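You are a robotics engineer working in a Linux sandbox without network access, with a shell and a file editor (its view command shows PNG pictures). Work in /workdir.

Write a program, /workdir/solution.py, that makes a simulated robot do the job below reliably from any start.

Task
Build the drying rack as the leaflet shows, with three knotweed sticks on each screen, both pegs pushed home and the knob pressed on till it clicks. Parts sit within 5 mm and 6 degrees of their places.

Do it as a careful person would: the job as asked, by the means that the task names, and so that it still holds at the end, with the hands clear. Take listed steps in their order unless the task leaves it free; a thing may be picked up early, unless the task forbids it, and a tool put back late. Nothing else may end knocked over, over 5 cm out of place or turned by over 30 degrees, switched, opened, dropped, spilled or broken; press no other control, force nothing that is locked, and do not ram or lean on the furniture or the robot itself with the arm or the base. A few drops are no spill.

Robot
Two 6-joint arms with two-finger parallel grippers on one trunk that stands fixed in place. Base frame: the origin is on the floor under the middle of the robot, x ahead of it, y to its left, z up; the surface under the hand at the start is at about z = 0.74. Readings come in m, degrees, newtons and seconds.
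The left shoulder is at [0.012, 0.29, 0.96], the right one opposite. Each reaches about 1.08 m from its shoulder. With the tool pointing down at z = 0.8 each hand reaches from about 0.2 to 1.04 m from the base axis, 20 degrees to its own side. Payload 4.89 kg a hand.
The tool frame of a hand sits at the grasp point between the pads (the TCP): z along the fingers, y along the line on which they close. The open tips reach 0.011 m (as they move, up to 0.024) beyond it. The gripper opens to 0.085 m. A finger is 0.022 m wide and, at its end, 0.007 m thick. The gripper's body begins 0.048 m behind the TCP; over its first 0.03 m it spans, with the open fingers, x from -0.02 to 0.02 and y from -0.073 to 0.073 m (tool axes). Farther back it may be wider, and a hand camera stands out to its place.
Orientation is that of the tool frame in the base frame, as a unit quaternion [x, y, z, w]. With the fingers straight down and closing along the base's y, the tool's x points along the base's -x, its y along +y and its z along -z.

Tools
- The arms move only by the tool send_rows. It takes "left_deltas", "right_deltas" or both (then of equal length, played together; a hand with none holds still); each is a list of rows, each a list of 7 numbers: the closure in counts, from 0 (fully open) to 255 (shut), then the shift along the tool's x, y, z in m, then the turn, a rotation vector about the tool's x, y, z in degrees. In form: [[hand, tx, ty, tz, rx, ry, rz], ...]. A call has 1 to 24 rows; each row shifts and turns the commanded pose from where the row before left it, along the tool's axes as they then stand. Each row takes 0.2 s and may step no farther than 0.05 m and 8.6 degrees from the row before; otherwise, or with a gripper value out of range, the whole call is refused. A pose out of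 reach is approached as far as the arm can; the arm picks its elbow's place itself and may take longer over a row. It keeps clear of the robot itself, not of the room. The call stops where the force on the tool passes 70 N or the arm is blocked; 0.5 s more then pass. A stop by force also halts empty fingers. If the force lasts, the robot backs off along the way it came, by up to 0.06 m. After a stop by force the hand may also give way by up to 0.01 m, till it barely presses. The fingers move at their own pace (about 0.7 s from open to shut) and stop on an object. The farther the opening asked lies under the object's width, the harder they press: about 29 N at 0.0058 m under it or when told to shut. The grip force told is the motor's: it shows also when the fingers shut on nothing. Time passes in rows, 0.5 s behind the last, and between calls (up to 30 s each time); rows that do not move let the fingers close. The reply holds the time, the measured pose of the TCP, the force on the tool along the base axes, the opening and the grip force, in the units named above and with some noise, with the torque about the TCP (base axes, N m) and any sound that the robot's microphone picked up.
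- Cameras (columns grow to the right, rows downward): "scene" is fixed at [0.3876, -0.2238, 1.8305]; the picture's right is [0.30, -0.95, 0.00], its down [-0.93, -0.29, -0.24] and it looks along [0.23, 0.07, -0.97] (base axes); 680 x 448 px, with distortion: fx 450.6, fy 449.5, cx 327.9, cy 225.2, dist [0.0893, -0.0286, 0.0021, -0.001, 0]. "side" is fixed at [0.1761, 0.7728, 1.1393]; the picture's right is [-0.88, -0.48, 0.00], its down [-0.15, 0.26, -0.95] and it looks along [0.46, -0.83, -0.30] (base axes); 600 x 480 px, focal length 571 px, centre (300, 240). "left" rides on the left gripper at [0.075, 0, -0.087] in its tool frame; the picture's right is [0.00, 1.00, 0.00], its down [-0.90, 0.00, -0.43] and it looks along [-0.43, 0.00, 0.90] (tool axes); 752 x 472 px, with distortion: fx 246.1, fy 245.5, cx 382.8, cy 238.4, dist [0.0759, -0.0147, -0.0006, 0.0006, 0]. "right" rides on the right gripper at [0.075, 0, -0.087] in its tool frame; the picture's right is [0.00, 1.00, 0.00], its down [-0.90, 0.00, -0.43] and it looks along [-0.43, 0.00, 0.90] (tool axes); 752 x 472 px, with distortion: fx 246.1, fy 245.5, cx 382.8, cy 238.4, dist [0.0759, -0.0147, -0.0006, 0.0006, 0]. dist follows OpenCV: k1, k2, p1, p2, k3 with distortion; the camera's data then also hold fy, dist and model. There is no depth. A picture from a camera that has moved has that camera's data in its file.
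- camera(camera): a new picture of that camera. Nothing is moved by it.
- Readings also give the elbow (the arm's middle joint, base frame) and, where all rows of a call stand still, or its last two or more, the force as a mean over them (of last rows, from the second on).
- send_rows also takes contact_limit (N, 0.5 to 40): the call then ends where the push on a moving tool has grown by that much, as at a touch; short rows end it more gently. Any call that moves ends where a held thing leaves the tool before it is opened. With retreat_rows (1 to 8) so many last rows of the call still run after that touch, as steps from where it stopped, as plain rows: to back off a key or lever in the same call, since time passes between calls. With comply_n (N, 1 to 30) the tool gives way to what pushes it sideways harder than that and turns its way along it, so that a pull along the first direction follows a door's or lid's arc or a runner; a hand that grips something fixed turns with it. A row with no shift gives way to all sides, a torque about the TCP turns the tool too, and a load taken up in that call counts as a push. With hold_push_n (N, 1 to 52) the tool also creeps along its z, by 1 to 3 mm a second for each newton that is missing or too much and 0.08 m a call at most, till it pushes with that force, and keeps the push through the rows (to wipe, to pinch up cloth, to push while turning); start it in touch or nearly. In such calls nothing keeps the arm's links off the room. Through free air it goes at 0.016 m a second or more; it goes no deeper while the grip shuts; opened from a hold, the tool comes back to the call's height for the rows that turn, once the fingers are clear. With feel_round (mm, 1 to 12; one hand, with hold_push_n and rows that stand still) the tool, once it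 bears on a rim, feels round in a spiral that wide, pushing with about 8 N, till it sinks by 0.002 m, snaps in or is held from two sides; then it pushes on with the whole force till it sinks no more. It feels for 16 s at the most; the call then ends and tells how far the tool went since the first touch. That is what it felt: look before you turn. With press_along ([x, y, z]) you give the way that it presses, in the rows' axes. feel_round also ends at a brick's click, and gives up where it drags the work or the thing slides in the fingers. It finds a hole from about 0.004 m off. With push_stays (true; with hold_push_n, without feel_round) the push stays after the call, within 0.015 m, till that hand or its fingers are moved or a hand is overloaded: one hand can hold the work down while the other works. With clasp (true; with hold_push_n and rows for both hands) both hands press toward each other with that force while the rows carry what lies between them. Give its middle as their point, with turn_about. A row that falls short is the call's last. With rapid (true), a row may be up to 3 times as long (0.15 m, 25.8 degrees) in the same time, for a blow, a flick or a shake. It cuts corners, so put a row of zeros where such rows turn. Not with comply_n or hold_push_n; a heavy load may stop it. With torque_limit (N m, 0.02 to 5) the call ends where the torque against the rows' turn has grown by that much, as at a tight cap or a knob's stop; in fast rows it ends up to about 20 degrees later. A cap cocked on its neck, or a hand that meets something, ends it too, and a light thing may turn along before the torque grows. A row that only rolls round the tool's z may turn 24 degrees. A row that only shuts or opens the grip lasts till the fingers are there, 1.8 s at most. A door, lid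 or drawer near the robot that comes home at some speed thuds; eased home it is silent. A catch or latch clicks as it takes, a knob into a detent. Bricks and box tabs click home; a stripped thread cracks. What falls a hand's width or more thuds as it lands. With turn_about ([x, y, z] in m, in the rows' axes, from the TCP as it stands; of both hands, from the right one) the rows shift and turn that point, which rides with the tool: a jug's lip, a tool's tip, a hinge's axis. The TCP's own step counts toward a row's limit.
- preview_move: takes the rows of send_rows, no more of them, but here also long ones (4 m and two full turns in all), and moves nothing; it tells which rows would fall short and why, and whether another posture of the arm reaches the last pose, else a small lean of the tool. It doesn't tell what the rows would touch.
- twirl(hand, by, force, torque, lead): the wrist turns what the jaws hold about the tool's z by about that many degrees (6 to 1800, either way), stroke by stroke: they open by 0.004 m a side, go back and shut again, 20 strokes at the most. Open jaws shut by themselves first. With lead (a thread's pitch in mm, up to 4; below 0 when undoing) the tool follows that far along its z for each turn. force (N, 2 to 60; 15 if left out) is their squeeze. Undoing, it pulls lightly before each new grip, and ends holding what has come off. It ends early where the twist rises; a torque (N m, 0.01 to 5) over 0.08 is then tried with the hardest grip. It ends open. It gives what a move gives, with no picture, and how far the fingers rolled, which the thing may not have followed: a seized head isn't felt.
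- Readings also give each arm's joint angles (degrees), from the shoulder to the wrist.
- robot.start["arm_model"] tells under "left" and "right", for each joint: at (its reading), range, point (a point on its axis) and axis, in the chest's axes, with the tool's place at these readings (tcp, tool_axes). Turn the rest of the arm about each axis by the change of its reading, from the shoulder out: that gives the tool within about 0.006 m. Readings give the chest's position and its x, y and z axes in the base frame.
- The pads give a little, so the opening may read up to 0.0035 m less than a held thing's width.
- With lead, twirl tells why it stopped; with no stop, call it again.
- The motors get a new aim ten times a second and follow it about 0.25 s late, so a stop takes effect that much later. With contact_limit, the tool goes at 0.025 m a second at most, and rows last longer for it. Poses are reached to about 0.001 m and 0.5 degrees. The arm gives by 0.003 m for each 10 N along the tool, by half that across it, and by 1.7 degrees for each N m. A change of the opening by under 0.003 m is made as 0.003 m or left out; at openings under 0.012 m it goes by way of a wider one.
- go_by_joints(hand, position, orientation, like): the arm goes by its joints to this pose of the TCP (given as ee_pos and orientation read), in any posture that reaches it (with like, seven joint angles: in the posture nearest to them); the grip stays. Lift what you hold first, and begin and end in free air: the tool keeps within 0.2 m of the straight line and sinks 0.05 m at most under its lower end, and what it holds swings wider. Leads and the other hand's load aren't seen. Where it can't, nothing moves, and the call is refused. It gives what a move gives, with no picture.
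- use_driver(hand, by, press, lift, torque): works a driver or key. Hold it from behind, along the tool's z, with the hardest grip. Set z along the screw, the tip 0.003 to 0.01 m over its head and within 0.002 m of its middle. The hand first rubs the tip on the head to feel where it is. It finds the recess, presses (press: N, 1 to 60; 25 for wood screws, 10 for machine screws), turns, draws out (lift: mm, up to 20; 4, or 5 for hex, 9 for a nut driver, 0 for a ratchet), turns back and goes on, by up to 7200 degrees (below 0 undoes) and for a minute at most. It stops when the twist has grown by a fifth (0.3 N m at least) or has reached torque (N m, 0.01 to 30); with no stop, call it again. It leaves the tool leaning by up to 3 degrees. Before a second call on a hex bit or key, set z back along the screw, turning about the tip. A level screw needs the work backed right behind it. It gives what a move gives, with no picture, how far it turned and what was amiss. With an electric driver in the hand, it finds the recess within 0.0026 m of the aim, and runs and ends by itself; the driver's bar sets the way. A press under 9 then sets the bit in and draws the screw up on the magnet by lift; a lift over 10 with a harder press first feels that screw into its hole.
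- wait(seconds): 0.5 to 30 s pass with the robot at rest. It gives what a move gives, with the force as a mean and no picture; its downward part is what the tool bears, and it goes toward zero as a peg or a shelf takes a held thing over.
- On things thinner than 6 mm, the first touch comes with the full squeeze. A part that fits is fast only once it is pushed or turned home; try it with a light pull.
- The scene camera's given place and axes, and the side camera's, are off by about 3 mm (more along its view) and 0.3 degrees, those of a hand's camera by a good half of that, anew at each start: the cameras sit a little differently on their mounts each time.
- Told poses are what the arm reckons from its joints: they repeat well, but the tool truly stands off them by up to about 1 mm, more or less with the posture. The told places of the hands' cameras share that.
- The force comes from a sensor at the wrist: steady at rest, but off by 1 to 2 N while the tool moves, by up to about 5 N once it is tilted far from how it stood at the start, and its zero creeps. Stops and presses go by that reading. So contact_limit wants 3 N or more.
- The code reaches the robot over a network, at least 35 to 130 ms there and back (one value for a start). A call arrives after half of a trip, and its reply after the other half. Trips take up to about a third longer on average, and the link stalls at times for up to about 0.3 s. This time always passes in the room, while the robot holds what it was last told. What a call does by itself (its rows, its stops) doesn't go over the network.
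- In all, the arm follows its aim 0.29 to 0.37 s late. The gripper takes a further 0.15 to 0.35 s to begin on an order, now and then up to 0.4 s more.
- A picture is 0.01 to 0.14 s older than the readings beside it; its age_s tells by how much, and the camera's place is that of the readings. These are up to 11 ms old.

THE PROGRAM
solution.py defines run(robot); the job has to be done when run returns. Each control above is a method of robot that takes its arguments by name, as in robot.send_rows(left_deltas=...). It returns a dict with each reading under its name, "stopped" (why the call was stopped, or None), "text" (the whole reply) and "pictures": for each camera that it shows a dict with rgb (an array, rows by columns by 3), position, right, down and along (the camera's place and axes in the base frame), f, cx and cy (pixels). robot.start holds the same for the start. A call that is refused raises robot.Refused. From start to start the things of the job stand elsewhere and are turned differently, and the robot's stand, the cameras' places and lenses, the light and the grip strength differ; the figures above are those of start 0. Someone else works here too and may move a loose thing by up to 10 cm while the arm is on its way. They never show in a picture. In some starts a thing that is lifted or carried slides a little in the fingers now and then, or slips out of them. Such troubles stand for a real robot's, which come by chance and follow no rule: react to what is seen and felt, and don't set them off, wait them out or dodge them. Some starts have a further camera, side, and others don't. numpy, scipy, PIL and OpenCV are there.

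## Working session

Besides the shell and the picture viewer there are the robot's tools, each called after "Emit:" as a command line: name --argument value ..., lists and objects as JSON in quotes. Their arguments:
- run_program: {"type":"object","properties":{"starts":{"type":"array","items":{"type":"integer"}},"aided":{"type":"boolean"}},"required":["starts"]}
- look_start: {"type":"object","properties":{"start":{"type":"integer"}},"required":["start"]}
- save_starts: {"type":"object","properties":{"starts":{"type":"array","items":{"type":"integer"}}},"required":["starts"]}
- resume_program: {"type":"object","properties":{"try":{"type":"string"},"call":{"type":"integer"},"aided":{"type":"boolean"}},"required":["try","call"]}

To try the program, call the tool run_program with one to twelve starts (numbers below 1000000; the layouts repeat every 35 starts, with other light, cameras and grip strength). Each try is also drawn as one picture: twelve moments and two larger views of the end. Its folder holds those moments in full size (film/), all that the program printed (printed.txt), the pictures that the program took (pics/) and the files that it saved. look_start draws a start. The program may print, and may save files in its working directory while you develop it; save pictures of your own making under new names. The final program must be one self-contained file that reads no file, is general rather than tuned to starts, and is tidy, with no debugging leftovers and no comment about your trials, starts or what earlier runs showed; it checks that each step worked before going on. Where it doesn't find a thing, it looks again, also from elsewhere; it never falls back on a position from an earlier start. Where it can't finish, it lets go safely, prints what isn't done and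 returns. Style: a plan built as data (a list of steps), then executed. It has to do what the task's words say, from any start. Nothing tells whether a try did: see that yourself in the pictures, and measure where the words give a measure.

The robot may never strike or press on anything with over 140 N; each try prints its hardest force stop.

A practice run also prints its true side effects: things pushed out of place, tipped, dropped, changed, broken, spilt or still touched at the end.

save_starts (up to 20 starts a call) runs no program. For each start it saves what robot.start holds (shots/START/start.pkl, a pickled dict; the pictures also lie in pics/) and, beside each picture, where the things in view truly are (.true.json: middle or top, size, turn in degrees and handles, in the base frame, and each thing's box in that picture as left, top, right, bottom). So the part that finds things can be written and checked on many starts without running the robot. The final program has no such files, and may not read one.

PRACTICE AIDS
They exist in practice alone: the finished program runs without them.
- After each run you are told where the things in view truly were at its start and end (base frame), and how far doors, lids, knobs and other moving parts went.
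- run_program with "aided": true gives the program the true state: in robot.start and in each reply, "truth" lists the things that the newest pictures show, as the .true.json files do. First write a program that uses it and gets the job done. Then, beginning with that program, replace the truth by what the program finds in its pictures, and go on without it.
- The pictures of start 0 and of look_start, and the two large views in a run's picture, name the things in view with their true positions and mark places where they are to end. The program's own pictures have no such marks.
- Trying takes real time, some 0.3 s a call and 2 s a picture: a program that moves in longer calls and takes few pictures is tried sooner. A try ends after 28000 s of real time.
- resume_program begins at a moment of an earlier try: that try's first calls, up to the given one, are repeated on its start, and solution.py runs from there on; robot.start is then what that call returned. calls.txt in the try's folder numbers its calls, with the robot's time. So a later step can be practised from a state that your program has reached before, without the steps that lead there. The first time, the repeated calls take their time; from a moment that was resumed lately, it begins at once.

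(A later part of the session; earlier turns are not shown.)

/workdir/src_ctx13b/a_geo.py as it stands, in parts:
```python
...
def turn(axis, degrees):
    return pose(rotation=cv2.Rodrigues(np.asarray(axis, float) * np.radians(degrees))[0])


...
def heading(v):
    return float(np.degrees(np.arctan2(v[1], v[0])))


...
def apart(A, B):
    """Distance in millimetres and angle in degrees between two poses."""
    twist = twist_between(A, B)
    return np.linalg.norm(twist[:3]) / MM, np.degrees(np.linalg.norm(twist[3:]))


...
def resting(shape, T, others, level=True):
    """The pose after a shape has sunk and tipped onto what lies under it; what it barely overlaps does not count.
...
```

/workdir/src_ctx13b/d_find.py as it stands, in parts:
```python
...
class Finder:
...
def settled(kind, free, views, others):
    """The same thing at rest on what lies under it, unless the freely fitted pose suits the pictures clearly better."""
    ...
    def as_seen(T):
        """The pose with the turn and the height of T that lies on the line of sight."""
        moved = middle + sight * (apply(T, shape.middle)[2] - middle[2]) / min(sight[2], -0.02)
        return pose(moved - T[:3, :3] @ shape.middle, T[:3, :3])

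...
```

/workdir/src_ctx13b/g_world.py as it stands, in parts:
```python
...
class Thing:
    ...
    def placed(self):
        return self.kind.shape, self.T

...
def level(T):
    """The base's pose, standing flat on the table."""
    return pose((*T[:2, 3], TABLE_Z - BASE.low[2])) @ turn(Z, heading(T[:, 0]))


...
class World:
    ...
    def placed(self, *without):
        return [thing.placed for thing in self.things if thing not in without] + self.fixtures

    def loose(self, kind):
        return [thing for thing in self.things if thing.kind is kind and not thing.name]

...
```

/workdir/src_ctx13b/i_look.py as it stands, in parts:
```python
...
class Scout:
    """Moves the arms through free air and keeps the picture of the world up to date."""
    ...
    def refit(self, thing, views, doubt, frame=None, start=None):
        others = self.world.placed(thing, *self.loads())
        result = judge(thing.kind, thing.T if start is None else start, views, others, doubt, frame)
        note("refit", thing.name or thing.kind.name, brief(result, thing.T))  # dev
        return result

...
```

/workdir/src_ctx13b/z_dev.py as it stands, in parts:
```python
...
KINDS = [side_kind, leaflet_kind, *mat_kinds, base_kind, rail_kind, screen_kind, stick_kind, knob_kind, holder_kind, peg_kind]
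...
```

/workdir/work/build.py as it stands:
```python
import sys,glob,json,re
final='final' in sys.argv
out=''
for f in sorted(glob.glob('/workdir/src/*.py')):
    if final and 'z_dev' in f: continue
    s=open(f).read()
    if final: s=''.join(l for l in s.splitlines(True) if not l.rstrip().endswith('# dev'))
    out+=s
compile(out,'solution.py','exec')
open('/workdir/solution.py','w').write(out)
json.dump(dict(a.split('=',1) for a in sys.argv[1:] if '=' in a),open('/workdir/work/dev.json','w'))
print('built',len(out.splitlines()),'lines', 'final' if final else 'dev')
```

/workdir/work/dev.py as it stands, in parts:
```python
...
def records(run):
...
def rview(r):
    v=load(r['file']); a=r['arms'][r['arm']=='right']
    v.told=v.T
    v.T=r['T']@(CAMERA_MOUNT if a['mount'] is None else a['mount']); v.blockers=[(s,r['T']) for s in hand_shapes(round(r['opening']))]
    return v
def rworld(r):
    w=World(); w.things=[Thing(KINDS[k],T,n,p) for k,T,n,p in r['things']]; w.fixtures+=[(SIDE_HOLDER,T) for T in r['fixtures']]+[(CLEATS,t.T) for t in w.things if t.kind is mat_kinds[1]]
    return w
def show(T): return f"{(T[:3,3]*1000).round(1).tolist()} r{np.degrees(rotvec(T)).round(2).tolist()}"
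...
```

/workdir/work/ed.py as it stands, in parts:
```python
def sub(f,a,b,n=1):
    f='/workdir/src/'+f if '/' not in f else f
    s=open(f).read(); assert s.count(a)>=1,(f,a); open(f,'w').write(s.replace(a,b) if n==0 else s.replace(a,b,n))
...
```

```bash
cd /workdir; ls; wc -l src/*; grep -n "def resting" -A45 src/a_geo.py; grep -n "def settled" -A40 src/d_find.py
```

```text
pics
runs
shots
solution.py
src
src_ctx10a
src_ctx11a
src_ctx12a
src_ctx13a
src_ctx13b
src_ctx6
src_ctx7
src_ctx8
src_ctx9
start0
work
   207 src/a_geo.py
    92 src/b_shapes.py
   291 src/c_vis.py
   268 src/d_find.py
   169 src/e_arm.py
   177 src/f_plan.py
   236 src/g_world.py
   306 src/h_choose.py
   239 src/i_look.py
   367 src/j_job.py
   203 src/z_dev.py
  2555 total
193:def resting(shape, T, others, level=True):
194-    """The pose after a shape has sunk and tipped onto what lies under it; what it barely overlaps does not count.
195-
196-    If it is `level` already, it tips only on uneven ground.
197-    """
198-    points, centroid = apply(T, shape.skeleton[::1 + len(shape.skeleton) // 400]), apply(T, shape.centroid)
199-    down, head_start = np.broadcast_to(-Z, points.shape), 0.012
200-    drops = np.max([first_hits(points + head_start * Z + 2 * MM * aside, down, others) for aside in (X, -X, Y, -Y)], 0)
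201-    drops = np.minimum(drops - head_start, 0.3)
202-    steepest = 0 if level and np.ptp(points[:, 2] - drops) < MM else 0.4
203-    levers = (points - centroid)[:, :2]
204-    rise, *slopes = linprog([1, *[MM] * 4], -np.c_[np.ones(len(points)), levers, -levers], drops,
205-                            bounds=[(None, None), *[(0, steepest)] * 4]).x
206-    along_x, along_y = np.subtract(slopes[:2], slopes[2:])
207-    return pose(centroid + rise * Z) @ turn((along_y, -along_x, 0), np.degrees(1)) @ pose(-centroid) @ T
244:def settled(kind, free, views, others):
245-    """The same thing at rest on what lies under it, unless the freely fitted pose suits the pictures clearly better."""
246-    shape = kind.shape
247-    rest, lie = max(((rest, lie) for rest in kind.rests for lie in rest.poses), key=lambda pair: pair[1][2, :3] @ free.T[2, :3])
248-    upright = Rotation.align_vectors([Z], [free.T[:3, :3] @ lie[2, :3]])[0].as_matrix() @ free.T[:3, :3]
249-    middle = apply(free.T, shape.middle)
250-    sight = middle - views[0].eye
251-
252-    def as_seen(T):
253-        """The pose with the turn and the height of T that lies on the line of sight."""
254-        moved = middle + sight * (apply(T, shape.middle)[2] - middle[2]) / min(sight[2], -0.02)
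255-        return pose(moved - T[:3, :3] @ shape.middle, T[:3, :3])
256-
257-    flat = pose(apply(lie, shape.middle) - upright @ shape.middle, upright)
258-    guesses = [shift(z=-4.5) @ flat, shift(z=4.5) @ flat] + [free.T] * bool(apart(flat, free.T)[1] > 6)
259-    starts, results = [], []
260-    for T in [flat] if rest.fixed else guesses:
261-        for _ in () if rest.fixed else range(2):
262-            T = resting(shape, as_seen(T), others, apart(flat, T)[1] < 0.5)
263-        if all(max(apart(T, earlier)) > 0.7 for earlier in starts):
264-            starts.append(T)
265-            results.append(fit([(shape, as_seen(T))], views, others, (1.5, 1.5, 0.3, 0.3, 0.3, 1.5), cue=kind.cue))
266-    best = max(results, key=lambda result: result.edges)
267-    sunk = any(gap(shape, free.T, other, T) < -2 * MM for other, T in others if other is TABLE or other in MATS)
268-    return Fit(best.T, best.edges, best.count, free.colour) if sunk or best.edges > free.edges - 0.05 else free
```

```bash
cd /workdir; grep -n "settled\|resting" src/*.py; cat work/q7.py; cat work/dev.py
```

```text
src/a_geo.py:193:def resting(shape, T, others, level=True):
src/d_find.py:202:                found.append((score, settled(kind, best, views, known) if kind.tint else best))
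src/d_find.py:244:def settled(kind, free, views, others):
src/d_find.py:262:            T = resting(shape, as_seen(T), others, apart(flat, T)[1] < 0.5)
src/i_look.py:163:            thing.seen_at(settled(kind, result, views, self.world.placed(thing)).T)
src/i_look.py:164:            note("settled", brief(Fit(thing.T), result.T))  # dev
exec(open('/workdir/work/dev.py').read())
import re
os.chdir('/tmp')
def note(*a): pass
PERCH=tuple(shift(3.4*e,0,4)@turn(Y,-4.7*e) for e in (1,-1))
for run in sys.argv[1:]:
    R=records(run); prev=None; out=[]
    for l in open(f'/workdir/runs/{run}/log.txt'):
        if 'STEP' in l: prev=None
        m=re.match(r'\[(\d+)\] check fit the (.*stick.*) (True|False) \[(.*)\]',l)
        if not m: continue
        r=R[int(m[1])]; step=stepn(m[2]); w=rworld(r); S=Scout.__new__(Scout); S.world=w; S.arms=[]
        base=w.built()['base']; before=base.T; v=rview(r); S.sight_rack(v,step.hosts); T=w.target(step)
        views=prev or []
        for e in views: e.T=base.T@inv(before)@e.T
        views.append(v); prev=views
        thing=min(w.loose(stick_kind),key=lambda t:np.linalg.norm(t.middle-T[:3,3]))
        F=[S.refit(thing,views,share*np.array(step.leeway),T,T@e) for e in (np.eye(4),*PERCH) for share in (0.4,1.2)]
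        old,new=likeliest(F[:2]),likeliest(F)
        E=lambda r:(twist_between(T,r.T)/np.repeat([MM,np.radians(1)],3))
        a,b=(np.abs(E(x)/step.leeway).max() for x in (old,new))
        if b>0.6 or a>0.6 or len(views)>1: print(run,m[1],len(views),m[2][:26],E(old).round(1),round(old.evidence,1),E(new).round(1),round(new.evidence,1),flush=True)
        out.append(b)
    print(run,len(out),'checks')
import sys,json,glob,time,pickle,os
for _f in sorted(glob.glob('/workdir/'+os.environ.get('SRC','src')+'/*.py')): exec(compile(open(_f).read(),_f,'exec'))
np.set_printoptions(precision=3,suppress=True,linewidth=170)
def load(f,opening=85):
    f=f.replace('.png','').replace('.json','')
    d=json.load(open(f+'.json')); d['rgb']=cv2.imread(f+'.png')[:,:,::-1]; v=View(d); v.name=f
    if 'left' in f or 'right' in f: v.blockers=[(sh,v.T@inv(CAMERA_MOUNT)) for sh in hand_shapes(opening)]
    return v
def truth(s):
    T={}
    for c in ['scene','left','right','side']:
        try: d=json.load(open(f'/workdir/shots/{s}/pics/000_{c}.true.json'))
        except: continue
        for t in d['things']: T[(t['name'],tuple(t['centre']))]=t
    return list(T.values())
def img(v): return np.clip(255*(v.rgb/255)**0.8,0,255).astype(np.uint8)[:,:,::-1].copy()
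def draw(shape,T,views,others=(),tile=400,pad=15,text=""):
    ims=[]
    for v in views:
        o=Outline(shape,T,v,others,3,saturation)
        if not len(o.local): continue
        lo=o.pixels.min(0)-pad; hi=o.pixels.max(0)+pad; s=tile/(hi-lo).max()
        A=np.array([[s,0,-lo[0]*s],[0,s,-lo[1]*s]])
        im=cv2.warpAffine(img(v),A,(tile,tile),flags=cv2.INTER_CUBIC)
        for p,b in zip((o.pixels-lo)*s,o.bare): cv2.circle(im,(int(p[0]*8),int(p[1]*8)),7,(255,0,0) if b else (0,255,255),-1,cv2.LINE_AA,3)
        cv2.putText(im,text,(3,14),0,0.45,(0,0,255),1)
        ims.append(im)
    return ims
def tiles(ims,cols,out='/workdir/work/m.png'):
    ims=ims+[0*ims[0]]*(-len(ims)%cols)
    cv2.imwrite(out,np.vstack([np.hstack(ims[i:i+cols]) for i in range(0,len(ims),cols)]))
def survey(s): return [load(f) for f in sorted(glob.glob(f'/workdir/runs/007_start{s}/pics/*.png')) if 'scene' not in f and 'side' not in f and '000_' not in f]
def calib(V):
    for h in ('left','right'):
        W=[v for v in V if h in v.name]
        if W:
            m=calibrated_mount(W)
            for v in W: v.T=v.T@inv(CAMERA_MOUNT)@m
    return V
def records(run):
    out=[]
    with open(f'/workdir/runs/{run}/views.pkl','rb') as f:
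        while True:
            try: out.append(pickle.load(f))
            except EOFError: break
    pics=sorted((p for p in glob.glob(f'/workdir/runs/{run}/pics/*.png') if '/000_' not in p and ('left' in p or 'right' in p)),key=lambda p:int(p.split('/')[-1].split('_')[0]))
    pics=pics[len(pics)-len(out):]
    for r,p in zip(out,pics):
        r['file']=p
    return {r['call']:r for r in out}
def rview(r):
    v=load(r['file']); a=r['arms'][r['arm']=='right']
    v.told=v.T
    v.T=r['T']@(CAMERA_MOUNT if a['mount'] is None else a['mount']); v.blockers=[(s,r['T']) for s in hand_shapes(round(r['opening']))]
    return v
def rworld(r):
    w=World(); w.things=[Thing(KINDS[k],T,n,p) for k,T,n,p in r['things']]; w.fixtures+=[(SIDE_HOLDER,T) for T in r['fixtures']]+[(CLEATS,t.T) for t in w.things if t.kind is mat_kinds[1]]
    return w
def show(T): return f"{(T[:3,3]*1000).round(1).tolist()} r{np.degrees(rotvec(T)).round(2).tolist()}"
def overlay(v,placed,box=None,scale=3,others=()):
    im=img(v)
    if box is None: box=(0,0,*v.size)
    x0,y0,x1,y1=box
    im=cv2.resize(im[y0:y1,x0:x1],None,fx=scale,fy=scale,interpolation=cv2.INTER_CUBIC)
    for k,(s,T) in enumerate(placed):
        o=Outline(s,T,v,[*others,*placed[:k],*placed[k+1:]],3,saturation)
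        for p,b in zip((o.pixels+0.5-(x0,y0))*scale-0.5,o.bare): cv2.circle(im,(int(p[0]*8),int(p[1]*8)),7,(255,0,0) if b else (0,255,255),-1,cv2.LINE_AA,3)
    return im
class FakeRobot:
    Refused=KeyError
    def __init__(s,start): s.start=start
def job_at(path):
    st=pickle.load(open(path,'rb')); job=Job(FakeRobot(st['start'])); set_state(job,st); DEV['job']=job; return job
def stepn(name): return next(s for s in PLAN if s.name.startswith(name))
def layout_views(s):
    if s<12: return calib(survey(s))
    run=glob.glob(f'/workdir/runs/0[12][90]_start{s}')[0].split('/')[-1]
    arms=pickle.load(open(f'/workdir/work/lay/{s}.pkl','rb'))['arms']; V=[]
    for r in records(run).values():
        r['arms']=arms; V.append(rview(r))
    return V
```

```bash
cd /workdir; sed -n 120,239p src/i_look.py; grep -n "class Kind" -A25 src/*.py; grep -n "class Rest" -A12 src/*.py; grep -n "stick" src/b_shapes.py src/d_find.py src/f_plan.py
```

```text
    def search_places(self, views, kind):
        """Clear sightings of parts in places of the rack that were taken to be empty."""
        world, finder = self.world, Finder(views, self.world.tall())
        for step in PLAN:
            if step.kind is kind and step.name not in world.built() and set(step.hosts) <= set(world.built()):
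                T = world.target(step)
                result = judge(kind, T, finder.clearest(kind.shape, T), world.placed(), 0.4 * np.array(step.leeway), T)
                note("in place?", step.name, brief(result, T))  # dev
                if result.clear:
                    yield result

    def face(self, thing):
        """Brings the nearer hand's camera before a thing; gives that arm."""
        arm = min(self.arms, key=lambda arm: np.linalg.norm(arm.chain.points[0] - thing.middle))
        self.travel(arm, vantage(self.world, arm, thing))
        return arm

    def inspect(self, thing):
        self.sight_loose(thing, [self.face(thing).look()])

    def refit(self, thing, views, doubt, frame=None, start=None):
        others = self.world.placed(thing, *self.loads())
        result = judge(thing.kind, thing.T if start is None else start, views, others, doubt, frame)
        note("refit", thing.name or thing.kind.name, brief(result, thing.T))  # dev
        return result

    def locate(self, thing, views):
        """Refits a loose thing and searches round about: it may be the other way round, or have been moved."""
        kind, middle = thing.kind, pose(thing.middle)
        rests = [rest.raised(thing.rise) if thing.raised else rest for rest in kind.rests if thing.strayed or not rest.fallen]
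        result = likeliest([self.refit(thing, views, (2.5, 2.5, 2, 1.5, 1.5, 3)),
                            self.refit(thing, views, (8, 8, 6 if thing.raised else 2, 3, 3, 8)),
                            self.refit(thing, views, (8, 8, 2, 1.5, 1.5, 3), start=middle @ HALF_TURN @ inv(middle) @ thing.T),
                            *self.search(views, kind, rests, around(thing.middle, 0.2), thing)])
        note("located", brief(result, thing.T))  # dev
        if result.believed:
            if kind is rail_kind and thing.strayed:
                result.T = self.way_up(thing, result.T, views)
            if apart(result.T, thing.T)[1] > 90 and kind in (stick_kind, rail_kind):
                result.T = result.T @ HALF_TURN
            for double in self.world.loose(kind):
                if double is not thing and double.near(result.T):
                    self.lose(double)
            thing.seen_at(settled(kind, result, views, self.world.placed(thing)).T)
            note("settled", brief(Fit(thing.T), result.T))  # dev
        return result

    def way_up(self, rail, T, views):
        """The rail's pose with the right face up: only the knob's hole tells its two faces apart."""
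        upright = T if T[2, 2] > 0 else T @ RAIL_OVER
        hole = fit_hole(RAIL_HOLE, upright @ shift(z=12), views, self.world.placed(rail))
        note("way up", brief(hole))  # dev
        overturned = hole.edges < 0.3 if hole.count > 12 else rail.overturned
        return upright @ RAIL_OVER if overturned else upright

    def sight_loose(self, thing, views):
        if not self.locate(thing, views).believed:
            self.refuted[thing.kind].append(thing.middle)
            self.lose(thing)
            raise Setback(f"the {thing.kind.name} is not where it was")

    def find_rack(self, views):
        """Fits the rack's frame as one body standing on the table, and searches round about if it shows poorly.

        Tells whether it is where the world now has it, as far as the views show.
        """
        world, base = self.world, self.world.built()["base"]
        frame = [base, *(thing for thing in world.built().values() if thing.kind in (side_kind, rail_kind))]
        others, plain = world.placed(*frame, *self.loads()), 0.33 if frame[1:] else 0.45
        world.move_rack(level(base.T))

        def fitted(offset, doubt):
            return fit([(thing.kind.shape, shift(*offset) @ thing.T) for thing in frame], views, others, doubt)

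        best = fitted((0, 0), (2, 2, 0.4, 0.1, 0.1, 1))
        note("rack", brief(best, base.T))  # dev
        if best.count < 50:
            return True
        for offset in RACK_SHIFTS if best.edges < plain else ():
            other = fitted(offset, (8, 8, 0.4, 0.1, 0.1, 4))
            if other.edges > max(best.edges + 0.1, 0.36) and other.count > 90:
                best = other
                note("rack search", brief(best, base.T))  # dev
            if best.edges > 0.5:
                break
        if best.edges > 0.25:
            world.move_rack(level(best.T))
        return best.edges > 0.25 or best.count < 100

    def sight_rack(self, view, hosts):
        """Refits the rack as a whole, then the parts that are to take the next one."""
        if not self.find_rack([view]):
            self.stale = True
            raise Setback("the rack is not where it was")
        built = self.world.built()
        for host in (built[name] for name in hosts if name != "base"):
            result = self.refit(host, [view], HANDLING[host.kind].play, host.T)
            if result.believed:
                host.T = result.T

    def sight_hole(self, view, step):
        """Shifts a step's host till its hole is where the view shows it."""
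        host, target = self.world.built()[step.hosts[0]], self.world.target(step)
        hole = fit_hole(step.hole, target, [view], [])
        note("hole", brief(hole, target))  # dev
        if hole.edges > 0.45:
            host.T = hole.T @ inv(target) @ host.T

    def sight_load(self, arm, view, doubt):
        """Finds how the part sits in the fingers: it can swing between the pads, and slide the way its weight pulls."""
        thing = arm.load
        thing.T = arm.T @ arm.in_hand
        pads = arm.T @ shift(z=tip_depth(arm.opening) - 8) @ turn(Y, heading(-arm.T[2, [2, 0]]))
        across, askew = thing.kind.shape.radius / MM / 25, HANDLING[thing.kind].askew
        result = likeliest(self.refit(thing, [view], (min(loose, across), 0.3, loose, skew, loose, skew), pads)
                           for loose, skew in ((doubt, 0.3), (2.5, askew), (7, askew)))
        if result.believed:
            note("load", (twist_between(arm.T @ arm.in_hand, result.T) / np.repeat([MM, np.radians(1)], 3)).round(1), round(result.edges, 2))  # dev
            thing.T, arm.in_hand = result.T, inv(arm.T) @ result.T
        view.blockers.append(thing.placed)
src/d_find.py:42:class Kind:
src/d_find.py-43-    """Things without a tint are pale and told apart by `bearing`: the way in which they lie from the base."""
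src/d_find.py-44-    name: str
src/d_find.py-45-    shape: Shape
src/d_find.py-46-    tint: Tint | None
src/d_find.py-47-    rests: tuple
src/d_find.py-48-    count: int = 1
src/d_find.py-49-    bearing: float | None = None
src/d_find.py-50-
src/d_find.py-51-    @property
src/d_find.py-52-    def cue(self):
src/d_find.py-53-        return saturation if self.tint else brightness
src/d_find.py-54-
src/d_find.py-55-
src/d_find.py-56-def turned(T, count):
src/d_find.py-57-    return tuple(turn(Z, 360 * k / count) @ T for k in range(count))
src/d_find.py-58-
src/d_find.py-59-
src/d_find.py-60-DARK_WOOD = Tint(0.30, 0.20, (30, 140))
src/d_find.py-61-PALE_WOOD = Tint(0.16, 0.25, (100, 300))
src/d_find.py-62-SQUARE = tuple(range(-16, 17, 2))
src/d_find.py-63-QUARTER = tuple(range(0, 90, 5))
src/d_find.py-64-ALL_ROUND = tuple(range(0, 360, 12))
src/d_find.py-65-FLAT = (4, 4, 0.01, 0.01, 0.01, 2)
src/d_find.py-66-
src/d_find.py-67-side_kind = Kind("side", SIDE, Tint(0.39, 0.42), (
src/d_find.py:23:class Rest:
src/d_find.py-24-    """A way to lie. The template matches `poses[0]` over `turns`; all poses are then tried there.
src/d_find.py-25-
src/d_find.py-26-    A `fixed` rest has but one height; in a `fallen` one a thing lies only after a mishap.
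src/d_find.py-27-    """
src/d_find.py-28-    poses: tuple
src/d_find.py-29-    turns: tuple = tuple(range(0, 180, 6))
src/d_find.py-30-    doubt: tuple = (3, 3, 4, 3, 3, 4)
src/d_find.py-31-    slices: tuple = ()
src/d_find.py-32-    fixed: bool = False
src/d_find.py-33-    fallen: bool = False
src/d_find.py-34-    odds: float = 1.0
src/d_find.py-35-
src/d_find.py:76:stick_kind = Kind("stick", STICK, Tint(-0.08, 0.49, slack=0.12), (Rest((lying(STICK),)),), 9)
src/f_plan.py:76:    stick_kind: Handling(
src/f_plan.py:162:            steps.append(Step("fit", f"{notch} stick of the {screen.name}", stick_kind, screen.place @ shift(0, y, 12),
```

```bash
cd /workdir; grep -n "no room" -B12 -A3 runs/039_start624/log.txt | cut -c1-220 | head -120
```

```text
426-[185] refit stick e0.58 c0.96 n65 at [651.7, -112.5, 841.3] h-90.0 d[0.1, -2.1, 0.1] r[-0.5, -0.4, 0.1]
427-[185] check fit the front stick of the middle screen True [ 1.5 -0.  -0.5  0.1 -0.4  0.1]
428-[185] STEP fit the middle stick of the middle screen cpu 83 real 710
429-[185] choice right wanted 1.4 rank 0 0 0 spin 1 opening 30 seat 0
430-[186]   mv r 1  t 330.9 [673.7, -126.3, 943.6] err [-0.0, -0.1, 0.1] 0.0 F [-0.4, 0.7, -0.9] w 30.4 M [-0.11, -0.03, -0.02] 
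431-[188]   mv r 16  t 335.0 [772.2, -359.4, 823.2] err [-0.1, 0.7, -0.0] 0.22 F [-0.7, 1.0, -0.8] w 30.4 M [-0.11, -0.06, 0.05] 
432-[189]   pic r told-tool [-0.29, 0.32, 0.53] 0.17
433-[189] refit stick e0.65 c0.92 n121 at [746.7, -347.6, 756.7] h94.3 d[2.7, 0.3, -1.5] r[0.3, -0.0, 0.9]
434-[189] refit stick e0.65 c0.92 n121 at [746.8, -347.6, 756.8] h94.3 d[2.8, 0.3, -1.3] r[0.3, -0.2, 0.9]
435-[189] refit stick e0.65 c0.92 n121 at [746.5, -347.3, 756.0] h-85.9 d[2.5, 0.6, -2.1] r[0.2, -1.6, -179.3]
436-[189] located e0.65 c0.92 n121 at [746.7, -347.6, 756.7] h94.3 d[2.7, 0.3, -1.5] r[0.3, -0.0, 0.9]
437-[189] settled e0.00 c0.00 n0 at [746.5, -346.6, 756.1] h92.9 d[-0.2, 0.9, -0.6] r[2.0, 23.0, -0.9]
438:[189] SETBACK fit the middle stick of the middle screen the fingers have no room at the stick
439-[189] STEP fit the middle stick of the middle screen cpu 84 real 717
440-[189] choice right wanted 1.4 rank 0 0 0 spin 3 opening 20 seat 0
441-[190]   mv r 1  t 337.2 [772.2, -359.3, 823.4] err [-0.1, 0.6, 0.2] 0.19 F [0.3, 1.4, -0.5] w 19.6 M [-0.18, 0.04, 0.09] 
--
692-[300] check fit the middle stick of the top screen True [-0.7  0.5 -0.2  0.   0.2  0.1]
693-[300] STEP fit the back stick of the top screen cpu 112 real 1028
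694-[300] choice right wanted 0.3 rank 5 0 15 spin 4 opening 20 seat 5
695-[302]   mv l 24  t 543.9 [687.2, 379.7, 1178.0] err [0.1, -0.3, 1.9] 0.4 F [-0.2, 0.4, -0.4] w 19.6 M [-0.02, -0.02, -0.03] 
696-[303]   mv l 12  t 547.0 [360.5, 619.9, 1098.9] err [0.5, -0.1, -1.1] 0.47 F [0.3, 0.2, 0.3] w 19.6 M [0.01, 0.05, -0.01] 
697-[305]   mv r 22  t 552.3 [786.2, -327.4, 809.6] err [-0.5, 0.6, -0.4] 0.2 F [1.4, 1.5, -1.1] w 19.6 M [-0.19, 0.19, 0.07] 
698-[306]   pic r told-tool [-0.7, 0.52, 0.42] 0.09
699-[306] refit stick e0.64 c0.90 n125 at [746.6, -346.2, 756.9] h92.5 d[0.1, 0.4, 0.8] r[-1.5, -0.1, -0.4]
700-[306] refit stick e0.64 c0.91 n124 at [746.4, -346.5, 756.6] h92.7 d[-0.1, 0.1, 0.5] r[-1.7, -0.4, -0.2]
701-[306] refit stick e0.63 c0.90 n125 at [745.1, -348.2, 754.8] h-86.3 d[-1.4, -1.5, -1.3] r[-0.2, 4.0, -179.2]
702-[306] located e0.64 c0.90 n125 at [746.6, -346.2, 756.9] h92.5 d[0.1, 0.4, 0.8] r[-1.5, -0.1, -0.4]
703-[306] settled e0.00 c0.00 n0 at [746.3, -346.6, 756.6] h92.9 d[-0.3, -0.4, -0.4] r[-2.1, 33.2, 0.9]
704:[306] SETBACK fit the back stick of the top screen the fingers have no room at the stick
705-[306] STEP fit the back stick of the top screen cpu 114 real 1046
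706-[308]   mv r 17  t 557.9 [746.4, -446.7, 828.3] err [0.1, -0.2, -0.1] 0.27 F [-4.1, 3.3, -0.1] w 19.6 M [-0.2, -0.22, -0.62] 
707-[309]   pic r told-tool [-0.56, -0.35, 0.32] 0.08
--
709-[309] refit stick e0.70 c0.92 n125 at [746.3, -345.1, 756.6] h93.5 d[0.0, 1.6, 0.0] r[-0.5, 0.3, 0.6]
710-[309] refit stick e0.70 c0.91 n122 at [746.3, -345.4, 757.0] h-86.5 d[0.0, 1.2, 0.4] r[-0.1, 1.2, -179.4]
711-[309] located e0.70 c0.91 n125 at [746.3, -345.3, 756.9] h93.5 d[0.0, 1.4, 0.3] r[-0.6, 0.0, 0.6]
712-[309] settled e0.00 c0.00 n0 at [746.3, -344.4, 756.5] h93.5 d[-0.0, 0.8, -0.4] r[4.8, -56.0, -0.9]
713-[309] choice right wanted 1.4 rank 0 0 0 spin 0 opening 20 seat 3
714-[311]   mv r 15  t 562.5 [772.9, -329.6, 821.4] err [0.1, 0.1, -0.4] 0.24 F [0.1, 1.5, -0.5] w 19.6 M [-0.18, 0.06, 0.06] 
715-[312]   pic r told-tool [-0.7, 0.02, 0.76] 0.1
716-[312] refit stick e0.65 c0.91 n122 at [746.4, -346.1, 756.2] h93.7 d[0.1, -1.7, -0.3] r[-1.0, -0.1, 0.2]
717-[312] refit stick e0.65 c0.91 n120 at [746.0, -346.6, 755.3] h93.9 d[-0.3, -2.1, -1.1] r[-1.5, -0.1, 0.4]
718-[312] refit stick e0.66 c0.91 n119 at [745.7, -347.0, 754.4] h-85.7 d[-0.6, -2.6, -2.0] r[-0.1, 1.3, -179.2]
719-[312] located e0.65 c0.91 n122 at [746.4, -346.1, 756.2] h93.7 d[0.1, -1.7, -0.3] r[-1.0, -0.1, 0.2]
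720-[312] settled e0.00 c0.00 n0 at [746.4, -345.8, 756.2] h92.8 d[0.0, 0.4, -0.0] r[0.8, 23.0, -0.1]
721:[312] SETBACK fit the back stick of the top screen the fingers have no room at the stick
722-[312] STEP fit the back stick of the top screen cpu 116 real 1059
723-[312] choice right wanted 0.3 rank 5 0 15 spin 4 opening 20 seat 5
724-[314]   mv r 5  t 565.7 [786.9, -326.6, 810.5] err [0.3, 0.5, 0.4] 0.15 F [0.6, 1.0, -1.1] w 19.6 M [-0.14, 0.15, 0.03] 
725-[315]   pic r told-tool [-0.48, 0.32, 0.24] 0.1
726-[315] refit stick e0.64 c0.90 n125 at [746.6, -346.3, 757.1] h92.7 d[0.2, -0.5, 0.9] r[-1.6, -0.1, -0.2]
727-[315] refit stick e0.65 c0.90 n125 at [746.1, -346.9, 756.3] h93.1 d[-0.3, -1.2, 0.2] r[-2.2, -0.3, 0.3]
728-[315] refit stick e0.65 c0.90 n125 at [745.1, -348.3, 754.9] h-85.9 d[-1.3, -2.5, -1.2] r[-0.2, 3.1, -178.7]
729-[315] located e0.64 c0.90 n125 at [746.6, -346.3, 757.1] h92.7 d[0.2, -0.5, 0.9] r[-1.6, -0.1, -0.2]
730-[315] settled e0.00 c0.00 n0 at [746.2, -346.7, 756.6] h93.0 d[-0.4, -0.5, -0.5] r[-2.1, 33.2, 0.8]
731:[315] SETBACK fit the back stick of the top screen the fingers have no room at the stick
732-[315] STEP fit the back stick of the top screen cpu 117 real 1066
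733-[317]   mv r 22  t 571.6 [360.2, -700.4, 1100.2] err [0.2, -0.4, 0.2] 0.2 F [0.0, 1.2, 0.4] w 19.6 M [-0.16, 0.0, 0.0] 
734-[319]   mv l 15  t 575.5 [510.9, 399.8, 1109.8] err [0.9, -0.2, -0.2] 0.15 F [0.1, 0.3, -0.1] w 19.6 M [-0.04, 0.02, -0.02] 
--
784-[349] refit stick e0.69 c0.94 n120 at [746.1, -346.9, 755.5] h93.6 d[0.3, 2.3, -1.1] r[-1.4, -0.0, -0.3]
785-[349] refit stick e0.70 c0.94 n120 at [746.2, -347.0, 756.2] h93.6 d[0.4, 2.1, -0.4] r[-2.2, 0.3, -0.2]
786-[349] refit stick e0.69 c0.94 n121 at [746.3, -347.1, 756.2] h-86.6 d[0.5, 2.0, -0.4] r[0.0, 1.5, 179.5]
787-[349] located e0.69 c0.94 n120 at [746.1, -346.9, 755.5] h93.6 d[0.3, 2.3, -1.1] r[-1.4, -0.0, -0.3]
788-[349] settled e0.00 c0.00 n0 at [746.3, -346.6, 756.4] h93.1 d[0.2, 0.3, 0.8] r[1.3, 12.6, -0.4]
789-[351]   mv r 4  t 621.8 [771.3, -348.1, 822.0] err [0.1, 0.5, -0.3] 0.14 F [-0.1, 1.9, -0.1] w 30.1 M [-0.28, -0.03, 0.07] 
790-[352]   pic r told-tool [-0.72, 0.61, 0.62] 0.04
791-[352] refit stick e0.67 c0.93 n240 at [746.0, -346.5, 754.0] h93.5 d[-0.3, 0.1, -2.3] r[-0.8, -0.3, 0.4]
792-[352] refit stick e0.67 c0.93 n238 at [745.9, -346.5, 754.0] h93.5 d[-0.4, 0.1, -2.4] r[-0.9, -0.9, 0.4]
793-[352] refit stick e0.66 c0.93 n240 at [746.0, -346.6, 754.5] h-86.5 d[-0.3, -0.0, -1.9] r[0.2, 1.0, -179.5]
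794-[352] located e0.67 c0.93 n240 at [746.0, -346.5, 754.0] h93.5 d[-0.3, 0.1, -2.3] r[-0.8, -0.3, 0.4]
795-[352] settled e0.00 c0.00 n0 at [746.6, -346.9, 756.1] h93.0 d[0.6, -0.4, 2.1] r[0.6, 33.6, 0.4]
796:[352] SETBACK fit the back stick of the top screen the fingers have no room at the stick
797-[352] STEP fit the back stick of the top screen cpu 128 real 1152
798-[352] choice right wanted 0.3 rank 13 0 15 spin 5 opening 24 seat 2
799-[353]   mv r 1  t 625.4 [771.3, -348.1, 822.0] err [0.1, 0.3, -0.2] 0.09 F [-0.3, 1.8, -0.2] w 24.1 M [-0.26, -0.05, 0.06] 
```

```bash
cd /workdir; grep -n "STICK" src/*.py; sed -n 1,75p src/a_geo.py; sed -n 67,100p src/d_find.py; sed -n 185,243p src/d_find.py
```

```text
src/b_shapes.py:45:STICK = Shape([lathe((radius, -end), (radius, end))[:, [2, 0, 1]] for radius, end in ((7.8, 48.8), (3.8, 49.1))])
src/d_find.py:76:stick_kind = Kind("stick", STICK, Tint(-0.08, 0.49, slack=0.12), (Rest((lying(STICK),)),), 9)
src/d_find.py:158:            alike = shape is kind.shape or not (shape.plain or {shape, kind.shape} & {STICK, KNOB})
src/f_plan.py:140:STICK_SEATS = tuple(shift(0, aside, drop) @ turn(X, roll) @ end for drop, aside, roll in (
src/f_plan.py:143:STICK_ON_RIM = tuple(shift(3.4 * end, 0, 4) @ turn(Y, -4.7 * end) for end in SIGNS)
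src/f_plan.py:163:                              (screen.name,), (shift(z=155 - height), shift(z=20)), STICK_SEATS, max(45, 135 - height),
src/j_job.py:296:            mishaps = (HALF_TURN,) if step.kind is side_kind else STICK_ON_RIM if step.kind is stick_kind and last else ()
import copy
import itertools
from collections import Counter
from contextlib import suppress
from dataclasses import dataclass, field, replace
from functools import cached_property, lru_cache, partial, reduce

import cv2
import numpy as np
from numpy.linalg import inv
from scipy.optimize import linprog
from scipy.spatial import ConvexHull
from scipy.spatial.transform import Rotation

MM = 0.001
X, Y, Z = np.eye(3)


# ---------------------------------------------------------------------------
# Poses: 4 x 4 matrices in metres; angles are given in degrees
# ---------------------------------------------------------------------------

def pose(position=(0, 0, 0), rotation=np.eye(3)):
    T = np.eye(4)
    T[:3, :3], T[:3, 3] = rotation, position
    return T


def shift(x=0.0, y=0.0, z=0.0):
    """A pure translation, given in millimetres."""
    return pose(np.array([x, y, z]) * MM)


def turn(axis, degrees):
    return pose(rotation=cv2.Rodrigues(np.asarray(axis, float) * np.radians(degrees))[0])


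def apply(T, points):
    return points @ T[:3, :3].T + T[:3, 3]


def unit(v):
    return v / np.maximum(np.linalg.norm(v, axis=-1, keepdims=True), 1e-12)


def rotvec(R):
    return Rotation.from_matrix(R[:3, :3]).as_rotvec()


def heading(v):
    return float(np.degrees(np.arctan2(v[1], v[0])))


def nudged(T, twist):
    """T after a shift and a turn (radians) along its own axes."""
    return T @ pose(twist[:3], cv2.Rodrigues(np.asarray(twist[3:], float))[0])


def twist_between(A, B):
    D = inv(A) @ B
    return np.r_[D[:3, 3], rotvec(D)]


def apart(A, B):
    """Distance in millimetres and angle in degrees between two poses."""
    twist = twist_between(A, B)
    return np.linalg.norm(twist[:3]) / MM, np.degrees(np.linalg.norm(twist[3:]))


def between(A, B, share):
    return nudged(A, share * twist_between(A, B))


def swept(*poses, stride):
    """The poses, with so many in between that no step is over `stride` millimetres or 7.5 degrees."""
side_kind = Kind("side", SIDE, Tint(0.39, 0.42), (
    Rest(turned(pose((0, 0, MAT_Z + 0.026)), 2), doubt=(5, 5, 1, 0.7, 0.7, 4),
         slices=(0.785, 0.85, 0.91, 0.94), fixed=True),
    Rest(tuple(T for face in (-90, 90) for T in turned(lying(SIDE, turn(Y, face)), 2)), doubt=(6, 6, 4, 3, 3, 4), fallen=True)), 2)
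base_kind = Kind("base", BASE, DARK_WOOD, (Rest((lying(BASE, on=TABLE_Z),), doubt=(3, 3, 1, 0.5, 0.5, 4), fixed=True),))
rail_kind = Kind("rail", RAIL, DARK_WOOD, (Rest((lying(RAIL),)), Rest((lying(RAIL, RAIL_OVER),), fallen=True, odds=0.9)))
screen_kind = Kind("screen", SCREEN, PALE_WOOD, (
    Rest(turned(lying(SCREEN) @ shift(y=-9), 4), QUARTER),
    Rest(turned(lying(SCREEN, turn(X, 185.5)) @ shift(y=-9), 4), QUARTER, fallen=True)), 3)
stick_kind = Kind("stick", STICK, Tint(-0.08, 0.49, slack=0.12), (Rest((lying(STICK),)),), 9)
knob_kind = Kind("knob", KNOB, Tint(0.9, 0.05, slack=0.2), (
    Rest(turned(shift(x=-6) @ lying(KNOB, turn(Y, 96)), 8), (0,), (2.5, 2.5, 3, 2, 2, 12)),
    Rest((pose((0, 0, MAT_Z + 0.012)),), (0,), (3, 3, 1, 1, 1, 1), fixed=True),
    Rest((lying(KNOB, turn(Y, 180)),), (0,), (3, 3, 4, 1, 1, 1), odds=0.8)))
holder_kind = Kind("knob holder", KNOB_HOLDER, PALE_WOOD, (
    Rest((lying(KNOB_HOLDER, on=MAT_Z),), tuple(range(0, 90, 10)), (2, 2, 0.5, 0.5, 0.5, 6), fixed=True),))
peg_kind = Kind("peg", PEG, Tint(0.15, 0.45, (70, 300)), (
    Rest((lying(PEG),), ALL_ROUND, (2, 2, 4, 4, 4, 8)),
    Rest(tuple(lying(PEG, turn(X, roll)) for roll in (90, -90, 180)), ALL_ROUND, (2, 2, 4, 4, 4, 8), odds=0.8)), 2)
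leaflet_kind = Kind("leaflet", LEAFLET, None, (Rest((pose((0, 0, TABLE_Z)),), SQUARE, (3, 14, 1, 0.3, 1, 2)),), bearing=0)
mat_kinds = [Kind("mat", shape, None, (Rest((lying(shape, on=TABLE_Z),), SQUARE, FLAT),), bearing=bearing)
             for shape, bearing in zip(MATS, (100, -100))]


def footprint(points_by_piece, size):
    mask = np.zeros((2 * size + 1,) * 2, np.uint8)
    for points in points_by_piece:
        cells = np.round(16 * (points[:, 1::-1] / CELL + size)).astype(np.int32)
        cv2.fillConvexPoly(mask, cv2.convexHull(cells), 255, cv2.LINE_8, 4)
    return mask > 0


def grown(mask, cells):
    disc = cv2.getStructuringElement(cv2.MORPH_ELLIPSE, (2 * cells + 1,) * 2)
        It takes more to be believed at the `refuted` places, where a close look has shown no such thing,
        and in front of a known thing of the same kind, which shows the same colour.
        """
        proposals = sorted((p for rest in rests for p in self.proposals(kind, rest, known)), key=lambda p: -p[0])
        shape, found = kind.shape, []
        alike = [(other, T) for other, T in known if other is shape]
        tested = []  # dev
        for score, T, rest in proposals:
            if len(found) >= count and score < 0.75 * min(s for s, _ in found):
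                break
            views = self.clearest(shape, T @ rest.poses[0])
            best = likeliest(judge(kind, T @ lie, views, known, rest.doubt) for lie in rest.poses)
            backed = np.mean([np.isfinite(view.reach(apply(best.T, shape.sketch), alike)) for view in views])
            refusals = sum(np.linalg.norm(apply(best.T, shape.middle) - place) < shape.radius / 2 for place in refuted)
            best.colour *= rest.odds * (1 - backed ** 2) * 0.6 ** refusals
            tested.append((round(float(score), 2), round(best.edges, 2), round(best.colour, 2), best.T[:3, 3].round(3)))  # dev
            if best.believed:
                found.append((score, settled(kind, best, views, known) if kind.tint else best))
        self.tested = tested  # dev
        return distinct(shape, [best for _, best in found], known)[:count]

    def clearest(self, shape, T):
        """The three views that show most of a placed shape, and from nearest."""
        points = apply(T, shape.sketch)
        scores = [self.sees(view, points[None])[1].mean() / np.linalg.norm(points.mean(0) - view.eye) for view in self.views]
        return [self.views[k] for k in np.argsort(scores)[::-1][:3]]


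def judge(kind, start, views, others, doubt, frame=None):
    """Fits a thing's edges, and measures how well its colour stands out there."""
    result = fit([(kind.shape, start)], views, others, doubt, frame, kind.cue)
    own, around = (np.vstack(c) for c in zip(*(view.patches(kind.shape, result.T, others) for view in views)))
    if len(own) and kind.tint:
        result.colour = float(kind.tint(own).mean() - kind.tint(around).sum() / (len(around) + 1))
    elif len(own):
        result.colour = float(np.mean(saturation(own) < 0.15))
    return result


def likeliest(fits):
    """The fit with most evidence; one that comes later must be clearly better."""
    return reduce(lambda best, other: other if other.evidence > best.evidence + 0.06 * abs(best.evidence) else best, fits)


def plausible(shape, T, others):
    """Whether a thing neither lies inside another nor floats."""
    apart_from_all = all(other.plain or gap(shape, T, other, U) > -3 * MM for other, U in others)
    return apart_from_all and any(gap(shape, T, other, U) < 0.015 for other, U in others)


def distinct(shape, fits, known):
    """Those of the fits that can be true together, best first."""
    kept = []
    for best in sorted(fits, key=lambda result: -result.merit):
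        if shape.plain or plausible(shape, best.T, [*known, *((shape, other.T) for other in kept)]):
            kept.append(best)
    return kept
```

```bash
cd /workdir; python - <<'EOF'
exec(open('/workdir/work/ed.py').read())
sub('d_find.py', '''            T = resting(shape, as_seen(T), others, apart(flat, T)[1] < 0.5)
''', '''            T = resting(shape, as_seen(T), others, apart(flat, T)[1] < 0.5)
        if kind is stick_kind:
            T = unrolled(T)
''')
sub('a_geo.py', '''def swept(*poses, stride):''', '''def unrolled(T):
    """T turned about its own x axis till its y axis is level."""
    return T @ turn(X, -heading(T[2, [2, 1]]))


def swept(*poses, stride):''')
EOF
cat > work/q9.py <<'EOF'
exec(open('/workdir/work/dev.py').read())
os.chdir('/tmp')
def note(*a): print(*a)
run='039_start624'; R=records(run)
for c in (189,306,309,312,352):
    r=R[c]; w=rworld(r); S=Scout.__new__(Scout); S.world=w; S.arms=[]; S.refuted={k:[] for k in KINDS.values()}
    v=rview(r)
    thing=min(w.loose(stick_kind),key=lambda t:np.linalg.norm(t.middle-(0.7465,-0.3466,0.756)))
    thing.T=unrolled(thing.T)
    res=S.refit(thing,[v],(2.5,2.5,2,1.5,1.5,3))
    out=settled(stick_kind,res,[v],w.placed(thing))
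    print(c,show(out.T),out.T[2,:3].round(3),round(out.edges,2))
EOF
python work/q9.py; diff -r src src_ctx13b
```

```text
diff -r src/a_geo.py src_ctx13b/a_geo.py
74,78d73
< def unrolled(T):
<     """T turned about its own x axis till its y axis is level."""
<     return T @ turn(X, -heading(T[2, [2, 1]]))
< 
< 
diff -r src/d_find.py src_ctx13b/d_find.py
263,264d262
<         if kind is stick_kind:
<             T = unrolled(T)Traceback (most recent call last):
  File "/workdir/work/q9.py", line 6, in <module>
    r=R[c]; w=rworld(r); S=Scout.__new__(Scout); S.world=w; S.arms=[]; S.refuted={k:[] for k in KINDS.values()}
                                                                                                ^^^^^^^^^^^^
AttributeError: 'list' object has no attribute 'values'
```

```bash
cd /workdir; sed -i 's/KINDS.values()/KINDS/' work/q9.py; python work/q9.py
```

```text
refit stick e0.64 c0.92 n121 at [746.7, -347.6, 756.6] h94.3 d[2.7, 0.4, -1.5] r[0.4, 0.1, 0.9]
189 [746.5, -346.6, 756.1] r[2.32, -2.2, 92.9] [ 0.05  -0.     0.999] 0.62
refit stick e0.64 c0.90 n125 at [746.6, -346.2, 756.9] h92.5 d[0.1, 0.4, 0.8] r[-1.5, -0.1, -0.4]
306 [746.1, -346.7, 756.2] r[1.2, -1.15, 92.46] [ 0.026 -0.     1.   ] 0.63
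refit stick e0.70 c0.92 n123 at [746.4, -345.2, 756.8] h93.5 d[0.0, 1.4, 0.2] r[-0.5, -0.1, 0.6]
309 [746.4, -344.5, 756.5] r[1.35, -1.27, 93.53] [ 0.029 -0.     1.   ] 0.7
refit stick e0.65 c0.91 n121 at [746.4, -346.1, 756.3] h93.7 d[0.1, -1.7, -0.2] r[-0.9, -0.0, 0.2]
312 [746.4, -345.8, 756.2] r[2.26, -2.15, 92.79] [ 0.049 -0.     0.999] 0.61
refit stick e0.66 c0.92 n119 at [746.4, -347.1, 755.4] h94.0 d[0.1, -0.5, -1.0] r[-1.2, -0.0, 1.0]
352 [746.7, -347.0, 756.1] r[2.36, -2.24, 93.02] [ 0.051 -0.     0.999] 0.62
```

```bash
cd /workdir; cp -r src src_ctx14a; python work/build.py final; wc solution.py; grep -n "note(\|DEV\|checkpoint\|log_\|# dev\|open(\|pickle\|truth" solution.py; python -c "
import ast,sys
src=open('solution.py').read(); t=ast.parse(src)
import solution
print('import ok', len(solution.PLAN))
"; python -m pyflakes solution.py 2>&1 | head; cp solution.py work/final_ctx14a.py; head -40 solution.py
```

```text
built 2331 lines final
  2331  13790 112359 solution.py
import ok 22
python3.13: No module named pyflakes
import copy
import itertools
from collections import Counter
from contextlib import suppress
from dataclasses import dataclass, field, replace
from functools import cached_property, lru_cache, partial, reduce

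import cv2
import numpy as np
from numpy.linalg import inv
from scipy.optimize import linprog
from scipy.spatial import ConvexHull
from scipy.spatial.transform import Rotation

MM = 0.001
X, Y, Z = np.eye(3)


# ---------------------------------------------------------------------------
# Poses: 4 x 4 matrices in metres; angles are given in degrees
# ---------------------------------------------------------------------------

def pose(position=(0, 0, 0), rotation=np.eye(3)):
    T = np.eye(4)
    T[:3, :3], T[:3, 3] = rotation, position
    return T


def shift(x=0.0, y=0.0, z=0.0):
    """A pure translation, given in millimetres."""
    return pose(np.array([x, y, z]) * MM)


def turn(axis, degrees):
    return pose(rotation=cv2.Rodrigues(np.asarray(axis, float) * np.radians(degrees))[0])


def apply(T, points):
    return points @ T[:3, :3].T + T[:3, 3]
```

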